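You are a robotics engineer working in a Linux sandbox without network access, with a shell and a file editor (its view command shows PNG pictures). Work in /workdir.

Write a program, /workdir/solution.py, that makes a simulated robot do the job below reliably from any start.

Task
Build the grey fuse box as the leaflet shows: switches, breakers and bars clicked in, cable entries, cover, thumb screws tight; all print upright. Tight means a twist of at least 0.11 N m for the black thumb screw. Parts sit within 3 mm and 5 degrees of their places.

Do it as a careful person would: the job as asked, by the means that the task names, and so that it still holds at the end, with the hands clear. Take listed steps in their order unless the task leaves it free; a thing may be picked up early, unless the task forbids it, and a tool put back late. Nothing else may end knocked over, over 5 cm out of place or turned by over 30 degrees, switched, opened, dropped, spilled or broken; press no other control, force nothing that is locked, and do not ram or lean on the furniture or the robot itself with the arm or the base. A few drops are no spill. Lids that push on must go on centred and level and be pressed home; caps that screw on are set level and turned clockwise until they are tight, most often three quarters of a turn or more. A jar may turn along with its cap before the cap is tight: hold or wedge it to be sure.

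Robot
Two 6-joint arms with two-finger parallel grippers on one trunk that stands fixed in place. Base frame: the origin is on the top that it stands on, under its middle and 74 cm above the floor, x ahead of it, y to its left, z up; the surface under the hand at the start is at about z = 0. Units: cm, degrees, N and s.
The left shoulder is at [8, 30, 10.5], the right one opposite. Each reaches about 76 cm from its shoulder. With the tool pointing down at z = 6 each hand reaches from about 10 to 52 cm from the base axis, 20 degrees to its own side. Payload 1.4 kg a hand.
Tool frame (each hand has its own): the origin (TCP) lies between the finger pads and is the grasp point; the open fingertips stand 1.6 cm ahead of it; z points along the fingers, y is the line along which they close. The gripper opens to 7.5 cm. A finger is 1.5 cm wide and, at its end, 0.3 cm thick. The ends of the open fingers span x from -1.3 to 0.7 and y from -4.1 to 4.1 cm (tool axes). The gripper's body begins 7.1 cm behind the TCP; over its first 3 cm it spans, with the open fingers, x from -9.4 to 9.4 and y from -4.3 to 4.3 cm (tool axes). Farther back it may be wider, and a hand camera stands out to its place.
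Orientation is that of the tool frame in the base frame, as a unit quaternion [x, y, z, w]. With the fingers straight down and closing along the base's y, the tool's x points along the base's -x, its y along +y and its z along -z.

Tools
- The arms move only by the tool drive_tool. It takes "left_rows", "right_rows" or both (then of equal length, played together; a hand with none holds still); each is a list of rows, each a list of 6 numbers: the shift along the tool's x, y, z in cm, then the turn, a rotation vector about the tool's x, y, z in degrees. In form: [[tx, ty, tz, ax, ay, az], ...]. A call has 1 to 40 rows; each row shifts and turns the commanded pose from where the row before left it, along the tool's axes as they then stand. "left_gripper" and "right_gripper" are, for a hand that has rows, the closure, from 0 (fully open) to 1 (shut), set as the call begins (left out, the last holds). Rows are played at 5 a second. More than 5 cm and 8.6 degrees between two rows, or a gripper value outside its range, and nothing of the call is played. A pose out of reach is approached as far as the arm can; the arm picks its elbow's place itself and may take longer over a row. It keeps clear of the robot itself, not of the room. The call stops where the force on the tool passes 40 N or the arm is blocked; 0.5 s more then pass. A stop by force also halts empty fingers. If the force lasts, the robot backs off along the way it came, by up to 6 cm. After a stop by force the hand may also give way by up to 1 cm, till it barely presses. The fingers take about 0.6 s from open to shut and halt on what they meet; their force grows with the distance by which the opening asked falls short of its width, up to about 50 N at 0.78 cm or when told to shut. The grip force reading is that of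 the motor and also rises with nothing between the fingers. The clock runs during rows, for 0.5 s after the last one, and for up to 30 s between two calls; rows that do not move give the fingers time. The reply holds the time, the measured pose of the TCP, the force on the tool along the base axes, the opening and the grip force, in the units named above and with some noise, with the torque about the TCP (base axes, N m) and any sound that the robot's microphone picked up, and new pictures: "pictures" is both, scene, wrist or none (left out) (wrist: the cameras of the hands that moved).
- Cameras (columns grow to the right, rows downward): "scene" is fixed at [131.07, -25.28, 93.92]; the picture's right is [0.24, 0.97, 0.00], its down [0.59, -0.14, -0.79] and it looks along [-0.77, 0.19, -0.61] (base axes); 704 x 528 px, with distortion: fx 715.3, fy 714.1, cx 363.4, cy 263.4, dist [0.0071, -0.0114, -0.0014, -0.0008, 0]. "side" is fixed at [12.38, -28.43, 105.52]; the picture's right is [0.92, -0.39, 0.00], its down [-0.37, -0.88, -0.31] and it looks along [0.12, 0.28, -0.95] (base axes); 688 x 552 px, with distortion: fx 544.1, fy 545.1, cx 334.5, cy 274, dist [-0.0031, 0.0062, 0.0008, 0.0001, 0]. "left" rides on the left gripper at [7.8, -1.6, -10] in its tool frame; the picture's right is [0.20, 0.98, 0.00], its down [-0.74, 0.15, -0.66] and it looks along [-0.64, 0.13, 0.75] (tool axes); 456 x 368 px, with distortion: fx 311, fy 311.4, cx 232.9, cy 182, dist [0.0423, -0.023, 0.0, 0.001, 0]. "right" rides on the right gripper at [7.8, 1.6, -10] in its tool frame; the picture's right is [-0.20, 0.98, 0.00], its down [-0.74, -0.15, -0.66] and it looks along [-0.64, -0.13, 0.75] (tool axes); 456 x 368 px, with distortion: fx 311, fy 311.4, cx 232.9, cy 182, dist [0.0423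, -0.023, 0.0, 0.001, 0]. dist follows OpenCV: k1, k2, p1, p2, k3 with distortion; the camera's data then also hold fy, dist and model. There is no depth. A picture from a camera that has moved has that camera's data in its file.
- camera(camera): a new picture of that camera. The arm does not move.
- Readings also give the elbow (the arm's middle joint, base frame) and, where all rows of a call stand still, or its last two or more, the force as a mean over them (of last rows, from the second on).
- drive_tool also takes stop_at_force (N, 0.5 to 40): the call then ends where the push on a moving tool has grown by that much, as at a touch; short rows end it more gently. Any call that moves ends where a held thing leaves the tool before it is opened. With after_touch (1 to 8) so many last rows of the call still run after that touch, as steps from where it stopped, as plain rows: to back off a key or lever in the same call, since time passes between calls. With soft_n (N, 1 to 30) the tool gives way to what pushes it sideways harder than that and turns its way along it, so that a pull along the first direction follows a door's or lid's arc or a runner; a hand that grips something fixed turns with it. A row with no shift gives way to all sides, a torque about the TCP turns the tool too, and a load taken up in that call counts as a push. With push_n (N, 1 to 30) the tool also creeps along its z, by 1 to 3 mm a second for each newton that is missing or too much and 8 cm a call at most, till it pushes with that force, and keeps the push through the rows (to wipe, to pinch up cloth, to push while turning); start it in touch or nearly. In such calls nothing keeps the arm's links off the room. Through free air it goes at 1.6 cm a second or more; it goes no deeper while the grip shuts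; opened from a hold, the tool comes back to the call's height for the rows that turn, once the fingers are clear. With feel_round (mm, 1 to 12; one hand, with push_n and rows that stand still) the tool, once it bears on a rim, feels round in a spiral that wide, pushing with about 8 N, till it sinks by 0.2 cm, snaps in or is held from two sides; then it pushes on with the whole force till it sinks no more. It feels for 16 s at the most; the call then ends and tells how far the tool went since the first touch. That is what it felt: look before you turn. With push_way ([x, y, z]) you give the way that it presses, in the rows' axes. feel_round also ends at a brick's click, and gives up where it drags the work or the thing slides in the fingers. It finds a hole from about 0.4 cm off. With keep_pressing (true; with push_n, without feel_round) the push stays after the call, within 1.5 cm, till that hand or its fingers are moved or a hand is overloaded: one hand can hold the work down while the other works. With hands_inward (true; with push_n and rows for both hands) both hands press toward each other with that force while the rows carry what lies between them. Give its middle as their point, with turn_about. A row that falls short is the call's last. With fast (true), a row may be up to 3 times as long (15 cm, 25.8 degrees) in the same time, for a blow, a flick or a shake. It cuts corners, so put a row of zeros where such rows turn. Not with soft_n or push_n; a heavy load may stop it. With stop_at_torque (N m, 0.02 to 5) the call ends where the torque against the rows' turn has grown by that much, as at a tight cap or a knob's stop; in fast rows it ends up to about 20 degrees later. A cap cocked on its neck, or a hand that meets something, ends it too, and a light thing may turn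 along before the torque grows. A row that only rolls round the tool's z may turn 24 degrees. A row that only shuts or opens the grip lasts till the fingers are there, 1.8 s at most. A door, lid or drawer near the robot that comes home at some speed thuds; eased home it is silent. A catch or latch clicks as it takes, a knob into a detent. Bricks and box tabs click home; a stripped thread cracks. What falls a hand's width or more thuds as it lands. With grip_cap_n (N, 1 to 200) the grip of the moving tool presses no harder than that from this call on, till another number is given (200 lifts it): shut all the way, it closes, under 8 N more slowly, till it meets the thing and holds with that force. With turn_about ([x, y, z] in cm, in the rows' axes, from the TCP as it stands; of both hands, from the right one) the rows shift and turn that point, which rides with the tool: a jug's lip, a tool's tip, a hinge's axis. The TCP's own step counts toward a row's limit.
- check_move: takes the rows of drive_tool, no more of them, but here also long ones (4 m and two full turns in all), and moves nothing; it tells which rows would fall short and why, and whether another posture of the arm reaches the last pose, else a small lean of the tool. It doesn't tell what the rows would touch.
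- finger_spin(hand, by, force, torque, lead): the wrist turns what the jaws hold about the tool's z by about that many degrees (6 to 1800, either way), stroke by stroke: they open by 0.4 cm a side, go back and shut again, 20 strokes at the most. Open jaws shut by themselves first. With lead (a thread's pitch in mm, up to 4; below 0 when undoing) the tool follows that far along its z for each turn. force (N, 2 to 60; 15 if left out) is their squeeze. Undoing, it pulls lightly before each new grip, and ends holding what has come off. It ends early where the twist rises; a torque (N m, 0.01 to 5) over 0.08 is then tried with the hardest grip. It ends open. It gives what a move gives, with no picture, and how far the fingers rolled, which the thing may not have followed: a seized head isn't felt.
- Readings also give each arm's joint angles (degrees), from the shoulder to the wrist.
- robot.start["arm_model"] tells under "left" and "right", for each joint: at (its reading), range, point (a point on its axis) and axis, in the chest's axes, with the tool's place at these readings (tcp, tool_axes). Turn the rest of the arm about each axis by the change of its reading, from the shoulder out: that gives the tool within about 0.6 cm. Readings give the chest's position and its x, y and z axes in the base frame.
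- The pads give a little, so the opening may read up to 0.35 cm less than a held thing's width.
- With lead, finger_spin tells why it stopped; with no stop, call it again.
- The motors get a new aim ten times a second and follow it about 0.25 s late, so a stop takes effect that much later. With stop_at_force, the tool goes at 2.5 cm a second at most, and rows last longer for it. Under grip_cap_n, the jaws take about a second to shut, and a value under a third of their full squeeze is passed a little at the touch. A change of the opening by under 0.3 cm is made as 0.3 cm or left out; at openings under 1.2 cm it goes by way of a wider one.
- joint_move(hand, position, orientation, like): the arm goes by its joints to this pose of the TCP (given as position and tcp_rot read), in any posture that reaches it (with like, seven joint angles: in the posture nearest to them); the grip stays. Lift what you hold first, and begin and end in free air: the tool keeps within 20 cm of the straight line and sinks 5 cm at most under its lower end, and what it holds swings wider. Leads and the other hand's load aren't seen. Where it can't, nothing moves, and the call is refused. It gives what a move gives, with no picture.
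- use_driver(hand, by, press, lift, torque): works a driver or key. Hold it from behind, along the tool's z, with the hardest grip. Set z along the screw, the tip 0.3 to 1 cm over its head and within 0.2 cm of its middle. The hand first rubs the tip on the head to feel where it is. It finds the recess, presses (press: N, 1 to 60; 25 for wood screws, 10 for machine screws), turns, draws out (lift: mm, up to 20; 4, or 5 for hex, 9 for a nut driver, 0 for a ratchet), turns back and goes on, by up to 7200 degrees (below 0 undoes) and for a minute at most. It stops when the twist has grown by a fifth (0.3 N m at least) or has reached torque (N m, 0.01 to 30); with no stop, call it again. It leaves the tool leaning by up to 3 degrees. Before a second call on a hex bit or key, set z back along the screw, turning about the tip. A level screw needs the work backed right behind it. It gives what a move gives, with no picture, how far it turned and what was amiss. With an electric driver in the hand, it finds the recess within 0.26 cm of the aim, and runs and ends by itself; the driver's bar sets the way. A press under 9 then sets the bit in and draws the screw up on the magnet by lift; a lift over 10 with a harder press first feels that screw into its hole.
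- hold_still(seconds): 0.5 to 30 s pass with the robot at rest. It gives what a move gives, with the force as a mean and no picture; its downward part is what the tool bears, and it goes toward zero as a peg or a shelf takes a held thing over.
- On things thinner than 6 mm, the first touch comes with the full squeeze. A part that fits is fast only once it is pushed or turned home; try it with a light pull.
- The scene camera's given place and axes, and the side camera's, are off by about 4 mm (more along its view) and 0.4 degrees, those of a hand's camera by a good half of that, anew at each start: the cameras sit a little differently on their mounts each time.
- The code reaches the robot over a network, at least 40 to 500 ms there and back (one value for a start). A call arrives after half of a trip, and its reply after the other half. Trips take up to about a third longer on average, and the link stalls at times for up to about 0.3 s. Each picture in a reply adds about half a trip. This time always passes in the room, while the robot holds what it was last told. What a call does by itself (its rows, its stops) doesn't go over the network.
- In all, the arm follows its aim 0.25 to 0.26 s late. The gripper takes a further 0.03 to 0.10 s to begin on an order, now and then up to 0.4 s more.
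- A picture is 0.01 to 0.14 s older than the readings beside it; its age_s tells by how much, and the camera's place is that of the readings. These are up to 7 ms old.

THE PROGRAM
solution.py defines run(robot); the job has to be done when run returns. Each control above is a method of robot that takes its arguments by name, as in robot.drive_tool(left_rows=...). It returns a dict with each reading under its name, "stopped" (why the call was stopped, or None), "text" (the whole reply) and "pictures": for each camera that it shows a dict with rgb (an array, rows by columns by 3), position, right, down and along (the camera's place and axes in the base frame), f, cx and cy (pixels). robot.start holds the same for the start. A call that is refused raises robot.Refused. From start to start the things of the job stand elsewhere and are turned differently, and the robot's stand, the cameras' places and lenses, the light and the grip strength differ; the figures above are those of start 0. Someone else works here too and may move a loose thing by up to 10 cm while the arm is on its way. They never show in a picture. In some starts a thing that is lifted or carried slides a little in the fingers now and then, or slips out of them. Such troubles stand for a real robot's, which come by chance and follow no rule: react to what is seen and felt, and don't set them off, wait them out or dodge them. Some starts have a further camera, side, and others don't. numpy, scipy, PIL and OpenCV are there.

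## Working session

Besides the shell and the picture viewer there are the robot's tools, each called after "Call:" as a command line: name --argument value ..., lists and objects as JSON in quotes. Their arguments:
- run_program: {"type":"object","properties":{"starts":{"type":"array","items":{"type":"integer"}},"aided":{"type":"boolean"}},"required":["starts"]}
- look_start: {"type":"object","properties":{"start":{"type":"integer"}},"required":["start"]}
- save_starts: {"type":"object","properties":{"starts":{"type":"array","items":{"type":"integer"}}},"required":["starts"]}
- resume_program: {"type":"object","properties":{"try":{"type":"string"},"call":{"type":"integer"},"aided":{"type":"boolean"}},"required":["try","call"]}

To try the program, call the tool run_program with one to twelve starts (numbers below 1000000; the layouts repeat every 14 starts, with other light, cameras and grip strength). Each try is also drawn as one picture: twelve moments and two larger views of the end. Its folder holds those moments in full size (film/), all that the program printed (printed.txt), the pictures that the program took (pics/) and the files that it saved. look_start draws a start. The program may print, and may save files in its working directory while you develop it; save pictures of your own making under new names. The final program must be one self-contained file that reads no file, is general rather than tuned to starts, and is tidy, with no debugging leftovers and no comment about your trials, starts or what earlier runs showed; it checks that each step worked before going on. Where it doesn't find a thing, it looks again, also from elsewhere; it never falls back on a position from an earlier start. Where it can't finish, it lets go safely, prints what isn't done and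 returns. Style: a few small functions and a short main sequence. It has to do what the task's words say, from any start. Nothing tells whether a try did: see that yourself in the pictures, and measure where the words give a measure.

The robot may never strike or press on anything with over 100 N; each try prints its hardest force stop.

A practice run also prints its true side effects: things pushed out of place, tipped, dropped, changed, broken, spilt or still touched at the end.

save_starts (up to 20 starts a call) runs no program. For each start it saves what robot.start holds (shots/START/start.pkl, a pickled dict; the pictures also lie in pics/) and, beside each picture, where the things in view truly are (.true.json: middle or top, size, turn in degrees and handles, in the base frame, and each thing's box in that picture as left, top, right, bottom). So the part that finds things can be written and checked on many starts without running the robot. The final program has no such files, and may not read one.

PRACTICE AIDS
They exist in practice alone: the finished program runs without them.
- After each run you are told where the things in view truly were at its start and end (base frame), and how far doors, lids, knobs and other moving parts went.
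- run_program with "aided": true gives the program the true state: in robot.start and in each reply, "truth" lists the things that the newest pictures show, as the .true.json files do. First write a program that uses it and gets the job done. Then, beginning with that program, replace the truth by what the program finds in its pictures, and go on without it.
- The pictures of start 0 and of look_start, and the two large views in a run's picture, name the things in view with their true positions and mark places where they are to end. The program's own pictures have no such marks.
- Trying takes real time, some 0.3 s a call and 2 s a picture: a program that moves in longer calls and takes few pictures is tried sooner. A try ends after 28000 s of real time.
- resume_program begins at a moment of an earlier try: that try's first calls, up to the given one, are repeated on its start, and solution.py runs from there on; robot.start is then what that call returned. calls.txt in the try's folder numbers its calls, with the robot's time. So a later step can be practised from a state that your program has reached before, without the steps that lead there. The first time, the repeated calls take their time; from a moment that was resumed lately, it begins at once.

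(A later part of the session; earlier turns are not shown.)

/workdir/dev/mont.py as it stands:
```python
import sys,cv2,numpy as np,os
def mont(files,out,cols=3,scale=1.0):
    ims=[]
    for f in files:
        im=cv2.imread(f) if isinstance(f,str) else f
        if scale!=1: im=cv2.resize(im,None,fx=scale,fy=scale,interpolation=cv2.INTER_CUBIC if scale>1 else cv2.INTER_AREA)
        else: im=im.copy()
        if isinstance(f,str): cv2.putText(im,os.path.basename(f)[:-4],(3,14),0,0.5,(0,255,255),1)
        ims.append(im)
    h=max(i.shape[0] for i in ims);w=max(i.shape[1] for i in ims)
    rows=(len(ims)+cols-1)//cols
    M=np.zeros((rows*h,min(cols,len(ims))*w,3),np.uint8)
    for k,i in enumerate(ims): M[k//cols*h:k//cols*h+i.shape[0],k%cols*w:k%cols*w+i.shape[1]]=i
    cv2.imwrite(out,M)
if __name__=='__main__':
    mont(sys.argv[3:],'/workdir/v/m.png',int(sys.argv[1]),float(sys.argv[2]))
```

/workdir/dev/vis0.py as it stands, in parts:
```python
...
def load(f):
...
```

Call:
run_program --starts '[100,101,102,103,104,105,106,107,108,109,110,111]'

```text
start 100: the program ran to its end; ended at 41 s after 28 calls; force stops 0; side effects: none; picture: runs/008_start100/film.png
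truly, at the start (base frame, cm): black cable entry middle [18.5, 1.6, 1.4], turned 136.0 degrees; black cable entry middle [19.8, -28.9, 1.4], turned 60.0 degrees; white fuse box cover middle [45.0, -27.1, 3.2], turned 92.0 degrees; red main switch middle [41.5, 23.6, 5.0], turned -90.0 degrees; black trip switch middle [38.2, 17.9, 3.0], turned 118.0 degrees; blue circuit breaker middle [28.5, 15.6, 5.0], turned -90.0 degrees; blue circuit breaker middle [28.5, 25.2, 5.0], turned -90.0 degrees; blue circuit breaker middle [28.5, 30.0, 5.0], turned -90.0 degrees; yellow circuit breaker middle [28.5, 20.4, 5.0], turned -90.0 degrees; yellow circuit breaker middle [28.5, 34.8, 5.0], turned -90.0 degrees; blue neutral bar middle [51.3, 29.4, 0.7], turned 90.0 degrees; green earth bar middle [39.5, 34.6, 1.9], turned -33.0 degrees; black thumb screw middle [17.3, -15.7, 1.3], turned -33.0 degrees; black thumb screw middle [19.6, -17.3, 1.3], turned 158.0 degrees; grey fuse box middle [36.0, 0.0, 4.2], turned -90.0 degrees; fuse box kit board middle [36.0, 0.0, 1.5], turned -90.0 degrees
truly, at the end (base frame, cm): black cable entry middle [18.5, 1.6, 1.4], turned 136.0 degrees; black cable entry middle [19.8, -28.9, 1.4], turned 60.0 degrees; white fuse box cover middle [45.0, -27.1, 3.2], turned 92.0 degrees; red main switch middle [41.5, 23.6, 5.0], turned -90.0 degrees; black trip switch middle [38.2, 17.9, 3.0], turned 118.0 degrees; blue circuit breaker middle [28.5, 15.6, 5.0], turned -90.0 degrees; blue circuit breaker middle [28.5, 25.2, 5.0], turned -90.0 degrees; blue circuit breaker middle [28.5, 30.0, 5.0], turned -90.0 degrees; yellow circuit breaker middle [28.5, 20.4, 5.0], turned -90.0 degrees; yellow circuit breaker middle [28.5, 34.8, 5.0], turned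 -90.0 degrees; blue neutral bar middle [51.3, 29.4, 0.7], turned 90.0 degrees; green earth bar middle [39.5, 34.6, 1.9], turned -33.0 degrees; black thumb screw middle [17.3, -15.7, 1.3], turned -33.0 degrees; black thumb screw middle [19.6, -17.3, 1.3], turned 158.0 degrees; fuse box kit board middle [36.0, 0.0, 1.5], turned -90.0 degrees; grey fuse box middle [36.0, 0.0, 4.2], turned -90.0 degrees

start 101: the program ran to its end; ended at 39 s after 28 calls; force stops 0; side effects: none; picture: runs/008_start101/film.png
truly, at the start (base frame, cm): black cable entry middle [13.3, -24.9, 1.4], turned -87.0 degrees; black cable entry middle [11.6, 12.5, 1.4], turned -116.0 degrees; white fuse box cover middle [34.5, -21.0, 3.3], turned -90.0 degrees; red main switch middle [36.5, 28.6, 5.0], turned -90.0 degrees; black trip switch middle [36.5, 21.6, 5.0], turned -90.0 degrees; blue circuit breaker middle [23.5, 20.6, 5.0], turned -90.0 degrees; blue circuit breaker middle [23.5, 30.2, 5.0], turned -90.0 degrees; blue circuit breaker middle [23.5, 35.0, 5.0], turned -90.0 degrees; yellow circuit breaker middle [23.5, 25.4, 5.0], turned -90.0 degrees; yellow circuit breaker middle [23.5, 39.8, 5.0], turned -90.0 degrees; blue neutral bar middle [44.8, 36.1, 1.9], turned 54.0 degrees; green earth bar middle [34.8, 42.8, 1.9], turned 168.0 degrees; black thumb screw middle [15.3, -19.6, 1.6], turned -9.0 degrees; black thumb screw middle [13.3, 0.1, 0.9], turned -32.0 degrees; grey fuse box middle [31.0, 5.0, 4.2], turned -90.0 degrees; fuse box kit board middle [31.0, 5.0, 1.5], turned -90.0 degrees
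truly, at the end (base frame, cm): black cable entry middle [13.3, -24.9, 1.4], turned -87.0 degrees; black cable entry middle [11.6, 12.5, 1.4], turned -116.0 degrees; white fuse box cover middle [34.5, -21.0, 3.3], turned -90.0 degrees; red main switch middle [36.5, 28.6, 5.0], turned -90.0 degrees; black trip switch middle [36.5, 21.6, 5.0], turned -90.0 degrees; blue circuit breaker middle [23.5, 20.6, 5.0], turned -90.0 degrees; blue circuit breaker middle [23.5, 30.2, 5.0], turned -90.0 degrees; blue circuit breaker middle [23.5, 35.0, 5.0], turned -90.0 degrees; yellow circuit breaker middle [23.5, 25.4, 5.0], turned -90.0 degrees; yellow circuit breaker middle [23.5, 39.8, 5.0], turned -90.0 degrees; blue neutral bar middle [44.8, 36.1, 1.9], turned 54.0 degrees; green earth bar middle [34.8, 42.8, 1.9], turned 168.0 degrees; black thumb screw middle [15.3, -19.6, 1.6], turned -9.0 degrees; black thumb screw middle [13.3, 0.1, 0.9], turned -32.0 degrees; grey fuse box middle [31.0, 5.0, 4.2], turned -90.0 degrees; fuse box kit board middle [31.0, 5.0, 1.5], turned -90.0 degrees

start 102: the program ran to its end; ended at 38 s after 28 calls; force stops 0; side effects: none; picture: runs/008_start102/film.png
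truly, at the start (base frame, cm): black cable entry middle [16.5, -11.6, 1.4], turned -12.0 degrees; black cable entry middle [19.2, -5.7, 1.4], turned 122.0 degrees; white fuse box cover middle [41.2, -25.4, 3.3], turned 85.0 degrees; red main switch middle [41.5, 23.6, 5.0], turned -90.0 degrees; black trip switch middle [39.4, 17.2, 3.0], turned -99.0 degrees; blue circuit breaker middle [28.5, 15.6, 5.0], turned -90.0 degrees; blue circuit breaker middle [28.5, 25.2, 5.0], turned -90.0 degrees; blue circuit breaker middle [28.5, 30.0, 5.0], turned -90.0 degrees; yellow circuit breaker middle [28.5, 20.4, 5.0], turned -90.0 degrees; yellow circuit breaker middle [28.5, 34.8, 5.0], turned -90.0 degrees; blue neutral bar middle [41.5, 29.6, 2.5], turned 0.0 degrees; green earth bar middle [40.4, 33.7, 1.9], turned -155.0 degrees; black thumb screw middle [20.3, -26.7, 1.6], turned 178.0 degrees; black thumb screw middle [15.1, -32.6, 0.9], turned 55.0 degrees; grey fuse box middle [36.0, 0.0, 4.2], turned -90.0 degrees; fuse box kit board middle [36.0, 0.0, 1.5], turned -90.0 degrees
truly, at the end (base frame, cm): black cable entry middle [16.5, -11.6, 1.4], turned -12.0 degrees; black cable entry middle [19.2, -5.7, 1.4], turned 122.0 degrees; white fuse box cover middle [41.2, -25.4, 3.3], turned 85.0 degrees; red main switch middle [41.5, 23.6, 5.0], turned -90.0 degrees; black trip switch middle [39.4, 17.2, 3.0], turned -99.0 degrees; blue circuit breaker middle [28.5, 15.6, 5.0], turned -90.0 degrees; blue circuit breaker middle [28.5, 25.2, 5.0], turned -90.0 degrees; blue circuit breaker middle [28.5, 30.0, 5.0], turned -90.0 degrees; yellow circuit breaker middle [28.5, 20.4, 5.0], turned -90.0 degrees; yellow circuit breaker middle [28.5, 34.8, 5.0],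 turned -90.0 degrees; blue neutral bar middle [41.5, 29.6, 2.5], turned 0.0 degrees; green earth bar middle [40.4, 33.7, 1.9], turned -155.0 degrees; black thumb screw middle [20.3, -26.7, 1.6], turned 178.0 degrees; black thumb screw middle [15.1, -32.6, 0.9], turned 55.0 degrees; grey fuse box middle [36.0, 0.0, 4.2], turned -90.0 degrees; fuse box kit board middle [36.0, 0.0, 1.5], turned -90.0 degrees

start 103: the program ran to its end; ended at 42 s after 28 calls; force stops 0; side effects: none; picture: runs/008_start103/film.png
truly, at the start (base frame, cm): black cable entry middle [20.1, 8.5, 0.7], turned -97.0 degrees; black cable entry middle [19.4, -30.3, 1.4], turned -55.0 degrees; white fuse box cover middle [41.5, -26.1, 3.3], turned -168.0 degrees; red main switch middle [41.5, 23.6, 5.0], turned -90.0 degrees; black trip switch middle [41.5, 16.6, 5.0], turned -90.0 degrees; blue circuit breaker middle [28.5, 15.6, 5.0], turned -90.0 degrees; blue circuit breaker middle [28.5, 25.2, 5.0], turned -90.0 degrees; blue circuit breaker middle [28.5, 30.0, 5.0], turned -90.0 degrees; yellow circuit breaker middle [28.5, 20.4, 5.0], turned -90.0 degrees; yellow circuit breaker middle [28.5, 34.8, 5.0], turned -90.0 degrees; blue neutral bar middle [48.0, 26.4, 1.9], turned 86.0 degrees; green earth bar middle [38.8, 36.5, 1.9], turned -38.0 degrees; black thumb screw middle [24.4, -24.7, 2.5], turned 125.0 degrees; black thumb screw middle [19.7, -2.8, 1.3], turned 39.0 degrees; grey fuse box middle [36.0, 0.0, 4.2], turned -90.0 degrees; fuse box kit board middle [36.0, 0.0, 1.5], turned -90.0 degrees
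truly, at the end (base frame, cm): black cable entry middle [20.1, 8.5, 0.7], turned -97.0 degrees; black cable entry middle [19.4, -30.3, 1.4], turned -55.0 degrees; white fuse box cover middle [41.5, -26.1, 3.3], turned -168.0 degrees; red main switch middle [41.5, 23.6, 5.0], turned -90.0 degrees; black trip switch middle [41.5, 16.6, 5.0], turned -90.0 degrees; blue circuit breaker middle [28.5, 15.6, 5.0], turned -90.0 degrees; blue circuit breaker middle [28.5, 25.2, 5.0], turned -90.0 degrees; blue circuit breaker middle [28.5, 30.0, 5.0], turned -90.0 degrees; yellow circuit breaker middle [28.5, 20.4, 5.0], turned -90.0 degrees; yellow circuit breaker middle [28.5, 34.8, 5.0], turned -90.0 degrees; blue neutral bar middle [48.0, 26.4, 1.9], turned 86.0 degrees; green earth bar middle [38.8, 36.5, 1.9], turned -38.0 degrees; black thumb screw middle [24.4, -24.7, 2.5], turned 125.0 degrees; black thumb screw middle [19.7, -2.8, 1.3], turned 39.0 degrees; fuse box kit board middle [36.0, 0.0, 1.5], turned -90.0 degrees; grey fuse box middle [36.0, 0.0, 4.2], turned -90.0 degrees

start 104: the program ran to its end; ended at 36 s after 28 calls; force stops 0; side effects: none; picture: runs/008_start104/film.png
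truly, at the start (base frame, cm): black cable entry middle [17.9, 0.9, 1.4], turned 109.0 degrees; black cable entry middle [22.5, -13.9, 2.6], turned 157.0 degrees; white fuse box cover middle [41.9, -28.6, 3.3], turned -176.0 degrees; red main switch middle [41.5, 23.6, 5.0], turned -90.0 degrees; black trip switch middle [41.5, 16.6, 5.0], turned -90.0 degrees; blue circuit breaker middle [28.5, 15.6, 5.0], turned -90.0 degrees; blue circuit breaker middle [28.5, 25.2, 5.0], turned -90.0 degrees; blue circuit breaker middle [28.5, 30.0, 5.0], turned -90.0 degrees; yellow circuit breaker middle [28.5, 20.4, 5.0], turned -90.0 degrees; yellow circuit breaker middle [28.5, 34.8, 5.0], turned -90.0 degrees; blue neutral bar middle [38.8, 30.0, 1.9], turned 28.0 degrees; green earth bar middle [46.8, 35.9, 1.9], turned 133.0 degrees; black thumb screw middle [17.9, -33.2, 0.9], turned 168.0 degrees; black thumb screw middle [16.8, -14.4, 1.3], turned 152.0 degrees; grey fuse box middle [36.0, 0.0, 4.2], turned -90.0 degrees; fuse box kit board middle [36.0, 0.0, 1.5], turned -90.0 degrees
truly, at the end (base frame, cm): black cable entry middle [17.9, 0.9, 1.4], turned 109.0 degrees; black cable entry middle [22.5, -13.9, 2.6], turned 157.0 degrees; white fuse box cover middle [41.9, -28.6, 3.3], turned -176.0 degrees; red main switch middle [41.5, 23.6, 5.0], turned -90.0 degrees; black trip switch middle [41.5, 16.6, 5.0], turned -90.0 degrees; blue circuit breaker middle [28.5, 15.6, 5.0], turned -90.0 degrees; blue circuit breaker middle [28.5, 25.2, 5.0], turned -90.0 degrees; blue circuit breaker middle [28.5, 30.0, 5.0], turned -90.0 degrees; yellow circuit breaker middle [28.5, 20.4, 5.0], turned -90.0 degrees; yellow circuit breaker middle [28.5, 34.8, 5.0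], turned -90.0 degrees; blue neutral bar middle [38.8, 30.0, 1.9], turned 28.0 degrees; green earth bar middle [46.8, 35.9, 1.9], turned 133.0 degrees; black thumb screw middle [17.9, -33.2, 0.9], turned 168.0 degrees; black thumb screw middle [16.8, -14.4, 1.3], turned 152.0 degrees; fuse box kit board middle [36.0, 0.0, 1.5], turned -90.0 degrees; grey fuse box middle [36.0, 0.0, 4.2], turned -90.0 degrees

start 105: the program ran to its end; ended at 47 s after 28 calls; force stops 0; side effects: none; picture: runs/008_start105/film.png
truly, at the start (base frame, cm): black cable entry middle [20.4, -12.2, 2.0], turned -131.0 degrees; black cable entry middle [22.3, 2.8, 2.6], turned 41.0 degrees; white fuse box cover middle [39.5, -26.0, 3.3], turned -90.0 degrees; red main switch middle [51.7, 26.0, 2.6], turned 0.0 degrees; black trip switch middle [38.3, 16.9, 3.0], turned 114.0 degrees; blue circuit breaker middle [28.5, 15.6, 5.0], turned -90.0 degrees; blue circuit breaker middle [28.5, 25.2, 5.0], turned -90.0 degrees; blue circuit breaker middle [28.5, 30.0, 5.0], turned -90.0 degrees; yellow circuit breaker middle [28.5, 20.4, 5.0], turned -90.0 degrees; yellow circuit breaker middle [28.5, 34.8, 5.0], turned -90.0 degrees; blue neutral bar middle [39.1, 29.8, 1.9], turned 168.0 degrees; green earth bar middle [47.8, 35.5, 1.9], turned -164.0 degrees; black thumb screw middle [25.0, -24.8, 2.5], turned 48.0 degrees; black thumb screw middle [21.8, -19.9, 1.5], turned -170.0 degrees; fuse box leaflet middle [62.9, -9.1, 13.3], turned -88.0 degrees; grey fuse box middle [36.0, 0.0, 4.2], turned -90.0 degrees
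truly, at the end (base frame, cm): black cable entry middle [20.4, -12.2, 2.0], turned -131.0 degrees; black cable entry middle [22.3, 2.8, 2.6], turned 41.0 degrees; white fuse box cover middle [39.5, -26.0, 3.3], turned -90.0 degrees; red main switch middle [51.7, 26.0, 2.6], turned 0.0 degrees; black trip switch middle [38.3, 16.9, 3.0], turned 114.0 degrees; blue circuit breaker middle [28.5, 15.6, 5.0], turned -90.0 degrees; blue circuit breaker middle [28.5, 25.2, 5.0], turned -90.0 degrees; blue circuit breaker middle [28.5, 30.0, 5.0], turned -90.0 degrees; yellow circuit breaker middle [28.5, 20.4, 5.0], turned -90.0 degrees; yellow circuit breaker middle [28.5, 34.8, 5.0], turned -90.0 degrees; blue neutral bar middle [39.1, 29.8, 1.9], turned 168.0 degrees; green earth bar middle [47.8, 35.5, 1.9], turned -164.0 degrees; black thumb screw middle [25.0, -24.8, 2.5], turned 48.0 degrees; black thumb screw middle [21.8, -19.9, 1.5], turned -170.0 degrees; grey fuse box middle [36.0, 0.0, 4.2], turned -90.0 degrees; fuse box kit board middle [36.0, 0.0, 1.5], turned -90.0 degrees

start 106: the program ran to its end; ended at 46 s after 28 calls; force stops 0; side effects: none; picture: runs/008_start106/film.png
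truly, at the start (base frame, cm): black cable entry middle [19.7, -37.1, 1.4], turned 49.0 degrees; black cable entry middle [20.0, 7.1, 0.7], turned 72.0 degrees; white fuse box cover middle [39.5, -26.0, 3.3], turned -90.0 degrees; red main switch middle [41.5, 23.6, 5.0], turned -90.0 degrees; black trip switch middle [42.7, 17.7, 3.0], turned 114.0 degrees; blue circuit breaker middle [28.5, 15.6, 5.0], turned -90.0 degrees; blue circuit breaker middle [28.5, 25.2, 5.0], turned -90.0 degrees; blue circuit breaker middle [28.5, 30.0, 5.0], turned -90.0 degrees; yellow circuit breaker middle [28.5, 20.4, 5.0], turned -90.0 degrees; yellow circuit breaker middle [28.5, 34.8, 5.0], turned -90.0 degrees; blue neutral bar middle [51.7, 29.8, 1.5], turned 173.0 degrees; green earth bar middle [48.2, 34.4, 1.9], turned 179.0 degrees; black thumb screw middle [20.6, -23.8, 1.3], turned 126.0 degrees; black thumb screw middle [21.4, -29.3, 1.4], turned -39.0 degrees; grey fuse box middle [36.0, 0.0, 4.2], turned -90.0 degrees; fuse box kit board middle [36.0, 0.0, 1.5], turned -90.0 degrees
truly, at the end (base frame, cm): black cable entry middle [19.7, -37.1, 1.4], turned 49.0 degrees; black cable entry middle [20.0, 7.1, 0.7], turned 72.0 degrees; white fuse box cover middle [39.5, -26.0, 3.3], turned -90.0 degrees; red main switch middle [41.5, 23.6, 5.0], turned -90.0 degrees; black trip switch middle [42.7, 17.7, 3.0], turned 114.0 degrees; blue circuit breaker middle [28.5, 15.6, 5.0], turned -90.0 degrees; blue circuit breaker middle [28.5, 25.2, 5.0], turned -90.0 degrees; blue circuit breaker middle [28.5, 30.0, 5.0], turned -90.0 degrees; yellow circuit breaker middle [28.5, 20.4, 5.0], turned -90.0 degrees; yellow circuit breaker middle [28.5, 34.8, 5.0], turned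 -90.0 degrees; blue neutral bar middle [51.7, 29.8, 1.5], turned 173.0 degrees; green earth bar middle [48.2, 34.4, 1.9], turned 179.0 degrees; black thumb screw middle [20.6, -23.8, 1.3], turned 126.0 degrees; black thumb screw middle [21.4, -29.3, 1.4], turned -39.0 degrees; fuse box kit board middle [36.0, 0.0, 1.5], turned -90.0 degrees; grey fuse box middle [36.0, 0.0, 4.2], turned -90.0 degrees

start 107: the program ran to its end; ended at 45 s after 28 calls; force stops 0; side effects: none; picture: runs/008_start107/film.png
truly, at the start (base frame, cm): black cable entry middle [18.9, -6.6, 1.4], turned -5.0 degrees; black cable entry middle [17.2, -28.9, 1.4], turned 144.0 degrees; white fuse box cover middle [39.5, -21.0, 3.3], turned -90.0 degrees; red main switch middle [51.9, 27.5, 2.5], turned 0.0 degrees; black trip switch middle [51.3, 16.9, 2.7], turned 0.0 degrees; blue circuit breaker middle [28.5, 20.6, 5.0], turned -90.0 degrees; blue circuit breaker middle [28.5, 30.2, 5.0], turned -90.0 degrees; blue circuit breaker middle [28.5, 35.0, 5.0], turned -90.0 degrees; yellow circuit breaker middle [28.5, 25.4, 5.0], turned -90.0 degrees; yellow circuit breaker middle [28.5, 39.8, 5.0], turned -90.0 degrees; blue neutral bar middle [45.3, 35.1, 1.9], turned -24.0 degrees; green earth bar middle [36.4, 40.6, 1.9], turned -106.0 degrees; black thumb screw middle [20.0, -8.8, 1.3], turned 42.0 degrees; black thumb screw middle [25.7, -16.0, 2.5], turned -117.0 degrees; grey fuse box middle [36.0, 5.0, 4.2], turned -90.0 degrees; fuse box kit board middle [36.0, 5.0, 1.5], turned -90.0 degrees
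truly, at the end (base frame, cm): black cable entry middle [18.9, -6.6, 1.4], turned -5.0 degrees; black cable entry middle [17.2, -28.9, 1.4], turned 144.0 degrees; white fuse box cover middle [39.5, -21.0, 3.3], turned -90.0 degrees; red main switch middle [51.9, 27.5, 2.5], turned 0.0 degrees; black trip switch middle [51.3, 16.9, 2.7], turned 0.0 degrees; blue circuit breaker middle [28.5, 20.6, 5.0], turned -90.0 degrees; blue circuit breaker middle [28.5, 30.2, 5.0], turned -90.0 degrees; blue circuit breaker middle [28.5, 35.0, 5.0], turned -90.0 degrees; yellow circuit breaker middle [28.5, 25.4, 5.0], turned -90.0 degrees; yellow circuit breaker middle [28.5, 39.8, 5.0], turned -90.0 degrees; blue neutral bar middle [45.3, 35.1, 1.9], turned -24.0 degrees; green earth bar middle [36.4, 40.6, 1.9], turned -106.0 degrees; black thumb screw middle [20.0, -8.8, 1.3], turned 42.0 degrees; black thumb screw middle [25.7, -16.0, 2.5], turned -117.0 degrees; grey fuse box middle [36.0, 5.0, 4.2], turned -90.0 degrees; fuse box kit board middle [36.0, 5.0, 1.5], turned -90.0 degrees

start 108: the program ran to its end; ended at 43 s after 28 calls; force stops 0; side effects: none; picture: runs/008_start108/film.png
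truly, at the start (base frame, cm): black cable entry middle [19.2, -31.1, 0.7], turned -64.0 degrees; black cable entry middle [16.1, -23.7, 1.4], turned 19.0 degrees; white fuse box cover middle [39.5, -26.0, 3.3], turned -90.0 degrees; red main switch middle [41.5, 23.6, 5.0], turned -90.0 degrees; black trip switch middle [51.3, 2.5, 2.7], turned 0.0 degrees; blue circuit breaker middle [28.5, 15.6, 5.0], turned -90.0 degrees; blue circuit breaker middle [28.5, 25.2, 5.0], turned -90.0 degrees; blue circuit breaker middle [28.5, 30.0, 5.0], turned -90.0 degrees; yellow circuit breaker middle [28.5, 20.4, 5.0], turned -90.0 degrees; yellow circuit breaker middle [28.5, 34.8, 5.0], turned -90.0 degrees; blue neutral bar middle [48.9, 27.1, 1.9], turned -112.0 degrees; green earth bar middle [48.1, 36.5, 1.9], turned 172.0 degrees; black thumb screw middle [18.0, -3.4, 1.3], turned -81.0 degrees; black thumb screw middle [15.5, -20.4, 0.9], turned 20.0 degrees; fuse box kit board middle [36.0, 0.0, 1.5], turned -90.0 degrees; grey fuse box middle [36.0, 0.0, 4.2], turned -90.0 degrees
truly, at the end (base frame, cm): black cable entry middle [19.2, -31.1, 0.7], turned -64.0 degrees; black cable entry middle [16.1, -23.7, 1.4], turned 19.0 degrees; white fuse box cover middle [39.5, -26.0, 3.3], turned -90.0 degrees; red main switch middle [41.5, 23.6, 5.0], turned -90.0 degrees; black trip switch middle [51.3, 2.5, 2.7], turned 0.0 degrees; blue circuit breaker middle [28.5, 15.6, 5.0], turned -90.0 degrees; blue circuit breaker middle [28.5, 25.2, 5.0], turned -90.0 degrees; blue circuit breaker middle [28.5, 30.0, 5.0], turned -90.0 degrees; yellow circuit breaker middle [28.5, 20.4, 5.0], turned -90.0 degrees; yellow circuit breaker middle [28.5, 34.8, 5.0], turned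 -90.0 degrees; blue neutral bar middle [48.9, 27.1, 1.9], turned -112.0 degrees; green earth bar middle [48.1, 36.5, 1.9], turned 172.0 degrees; black thumb screw middle [18.0, -3.4, 1.3], turned -81.0 degrees; black thumb screw middle [15.5, -20.4, 0.9], turned 20.0 degrees; fuse box kit board middle [36.0, 0.0, 1.5], turned -90.0 degrees; grey fuse box middle [36.0, 0.0, 4.2], turned -90.0 degrees

start 109: the program ran to its end; ended at 38 s after 28 calls; force stops 0; side effects: none; picture: runs/008_start109/film.png
truly, at the start (base frame, cm): black cable entry middle [18.2, 14.6, 1.4], turned 55.0 degrees; black cable entry middle [15.7, -37.5, 1.4], turned -50.0 degrees; white fuse box cover middle [39.5, -26.0, 3.3], turned -90.0 degrees; red main switch middle [41.5, 23.6, 5.0], turned -90.0 degrees; black trip switch middle [51.6, 16.7, 2.6], turned 0.0 degrees; blue circuit breaker middle [28.5, 15.6, 5.0], turned -90.0 degrees; blue circuit breaker middle [28.5, 25.2, 5.0], turned -90.0 degrees; blue circuit breaker middle [28.5, 30.0, 5.0], turned -90.0 degrees; yellow circuit breaker middle [28.5, 20.4, 5.0], turned -90.0 degrees; yellow circuit breaker middle [28.5, 34.8, 5.0], turned -90.0 degrees; blue neutral bar middle [46.8, 29.5, 1.9], turned -24.0 degrees; green earth bar middle [38.6, 37.0, 1.9], turned 137.0 degrees; black thumb screw middle [24.7, -16.8, 2.5], turned 34.0 degrees; black thumb screw middle [21.3, -15.2, 1.4], turned -42.0 degrees; grey fuse box middle [36.0, 0.0, 4.2], turned -90.0 degrees; fuse box kit board middle [36.0, 0.0, 1.5], turned -90.0 degrees
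truly, at the end (base frame, cm): black cable entry middle [18.2, 14.6, 1.4], turned 55.0 degrees; black cable entry middle [15.7, -37.5, 1.4], turned -50.0 degrees; white fuse box cover middle [39.5, -26.0, 3.3], turned -90.0 degrees; red main switch middle [41.5, 23.6, 5.0], turned -90.0 degrees; black trip switch middle [51.6, 16.7, 2.6], turned 0.0 degrees; blue circuit breaker middle [28.5, 15.6, 5.0], turned -90.0 degrees; blue circuit breaker middle [28.5, 25.2, 5.0], turned -90.0 degrees; blue circuit breaker middle [28.5, 30.0, 5.0], turned -90.0 degrees; yellow circuit breaker middle [28.5, 20.4, 5.0], turned -90.0 degrees; yellow circuit breaker middle [28.5, 34.8, 5.0], turned -90.0 degrees; blue neutral bar middle [46.8, 29.5, 1.9], turned -24.0 degrees; green earth bar middle [38.6, 37.0, 1.9], turned 137.0 degrees; black thumb screw middle [24.7, -16.8, 2.5], turned 34.0 degrees; black thumb screw middle [21.3, -15.2, 1.4], turned -42.0 degrees; fuse box kit board middle [36.0, 0.0, 1.5], turned -90.0 degrees; grey fuse box middle [36.0, 0.0, 4.2], turned -90.0 degrees

start 110: the program ran to its end; ended at 36 s after 28 calls; force stops 0; side effects: none; picture: runs/008_start110/film.png
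truly, at the start (base frame, cm): black cable entry middle [18.5, -2.5, 1.4], turned -158.0 degrees; black cable entry middle [20.4, -9.8, 2.1], turned 3.0 degrees; white fuse box cover middle [39.5, -26.0, 3.3], turned -90.0 degrees; red main switch middle [51.2, 33.6, 2.8], turned 0.0 degrees; black trip switch middle [41.5, 16.6, 5.0], turned -90.0 degrees; blue circuit breaker middle [28.5, 15.6, 5.0], turned -90.0 degrees; blue circuit breaker middle [28.5, 25.2, 5.0], turned -90.0 degrees; blue circuit breaker middle [28.5, 30.0, 5.0], turned -90.0 degrees; yellow circuit breaker middle [28.5, 20.4, 5.0], turned -90.0 degrees; yellow circuit breaker middle [28.5, 34.8, 5.0], turned -90.0 degrees; blue neutral bar middle [37.6, 32.5, 1.9], turned 8.0 degrees; green earth bar middle [38.1, 37.9, 1.9], turned 163.0 degrees; black thumb screw middle [20.1, -18.6, 1.3], turned -140.0 degrees; black thumb screw middle [25.3, -16.9, 2.5], turned 111.0 degrees; grey fuse box middle [36.0, 0.0, 4.2], turned -90.0 degrees; fuse box kit board middle [36.0, 0.0, 1.5], turned -90.0 degrees
truly, at the end (base frame, cm): black cable entry middle [18.5, -2.5, 1.4], turned -158.0 degrees; black cable entry middle [20.4, -9.8, 2.1], turned 3.0 degrees; white fuse box cover middle [39.5, -26.0, 3.3], turned -90.0 degrees; red main switch middle [51.2, 33.6, 2.8], turned 0.0 degrees; black trip switch middle [41.5, 16.6, 5.0], turned -90.0 degrees; blue circuit breaker middle [28.5, 15.6, 5.0], turned -90.0 degrees; blue circuit breaker middle [28.5, 25.2, 5.0], turned -90.0 degrees; blue circuit breaker middle [28.5, 30.0, 5.0], turned -90.0 degrees; yellow circuit breaker middle [28.5, 20.4, 5.0], turned -90.0 degrees; yellow circuit breaker middle [28.5, 34.8, 5.0], turned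 -90.0 degrees; blue neutral bar middle [37.6, 32.5, 1.9], turned 8.0 degrees; green earth bar middle [38.1, 37.9, 1.9], turned 163.0 degrees; black thumb screw middle [20.1, -18.6, 1.3], turned -140.0 degrees; black thumb screw middle [25.3, -16.9, 2.5], turned 111.0 degrees; fuse box kit board middle [36.0, 0.0, 1.5], turned -90.0 degrees; grey fuse box middle [36.0, 0.0, 4.2], turned -90.0 degrees

start 111: the program ran to its end; ended at 45 s after 28 calls; force stops 0; side effects: none; picture: runs/008_start111/film.png
truly, at the start (base frame, cm): black cable entry middle [15.6, 13.8, 2.1], turned -25.0 degrees; black cable entry middle [14.1, -1.3, 1.4], turned 138.0 degrees; white fuse box cover middle [34.5, -21.0, 3.3], turned -90.0 degrees; red main switch middle [34.4, 26.8, 3.0], turned 1.0 degrees; black trip switch middle [45.8, 8.2, 2.8], turned 0.0 degrees; blue circuit breaker middle [23.5, 20.6, 5.0], turned -90.0 degrees; blue circuit breaker middle [23.5, 30.2, 5.0], turned -90.0 degrees; blue circuit breaker middle [23.5, 35.0, 5.0], turned -90.0 degrees; yellow circuit breaker middle [23.5, 25.4, 5.0], turned -90.0 degrees; yellow circuit breaker middle [23.5, 39.8, 5.0], turned -90.0 degrees; blue neutral bar middle [36.5, 34.6, 2.5], turned 0.0 degrees; green earth bar middle [42.8, 41.5, 1.9], turned 51.0 degrees; black thumb screw middle [6.2, 12.5, 1.3], turned 125.0 degrees; black thumb screw middle [14.6, -6.8, 1.3], turned 0.0 degrees; grey fuse box middle [31.0, 5.0, 4.2], turned -90.0 degrees; fuse box kit board middle [31.0, 5.0, 1.5], turned -90.0 degrees
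truly, at the end (base frame, cm): black cable entry middle [15.6, 13.8, 2.1], turned -25.0 degrees; black cable entry middle [14.1, -1.3, 1.4], turned 138.0 degrees; white fuse box cover middle [34.5, -21.0, 3.3], turned -90.0 degrees; red main switch middle [34.4, 26.8, 3.0], turned 1.0 degrees; black trip switch middle [45.8, 8.2, 2.8], turned 0.0 degrees; blue circuit breaker middle [23.5, 20.6, 5.0], turned -90.0 degrees; blue circuit breaker middle [23.5, 30.2, 5.0], turned -90.0 degrees; blue circuit breaker middle [23.5, 35.0, 5.0], turned -90.0 degrees; yellow circuit breaker middle [23.5, 25.4, 5.0], turned -90.0 degrees; yellow circuit breaker middle [23.5, 39.8, 5.0], turned -90.0 degrees; blue neutral bar middle [36.5, 34.6, 2.5], turned 0.0 degrees; green earth bar middle [42.8, 41.5, 1.9], turned 51.0 degrees; black thumb screw middle [6.2, 12.5, 1.3], turned 125.0 degrees; black thumb screw middle [14.6, -6.8, 1.3], turned 0.0 degrees; grey fuse box middle [31.0, 5.0, 4.2], turned -90.0 degrees; fuse box kit board middle [31.0, 5.0, 1.5], turned -90.0 degrees
```

```bash
cd /workdir/dev
./py - <<'E'
from dv import *
L=[pickle.load(open(f'../runs/008_start{s}/v{k:03d}.pkl','rb'))['pic']['rgb'][::-1,::-1,::-1] for s in (108,111) for k in range(1,11)]
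mont(L,'../v/m.png',5,.75)
L=[pickle.load(open(f'../runs/008_start{s}/v011.pkl','rb'))['pic']['rgb'][::-1,::-1,::-1] for s in range(100,112)]
mont(L,'../v/m2.png',4,.9)
E
```

```text
(no output)
```

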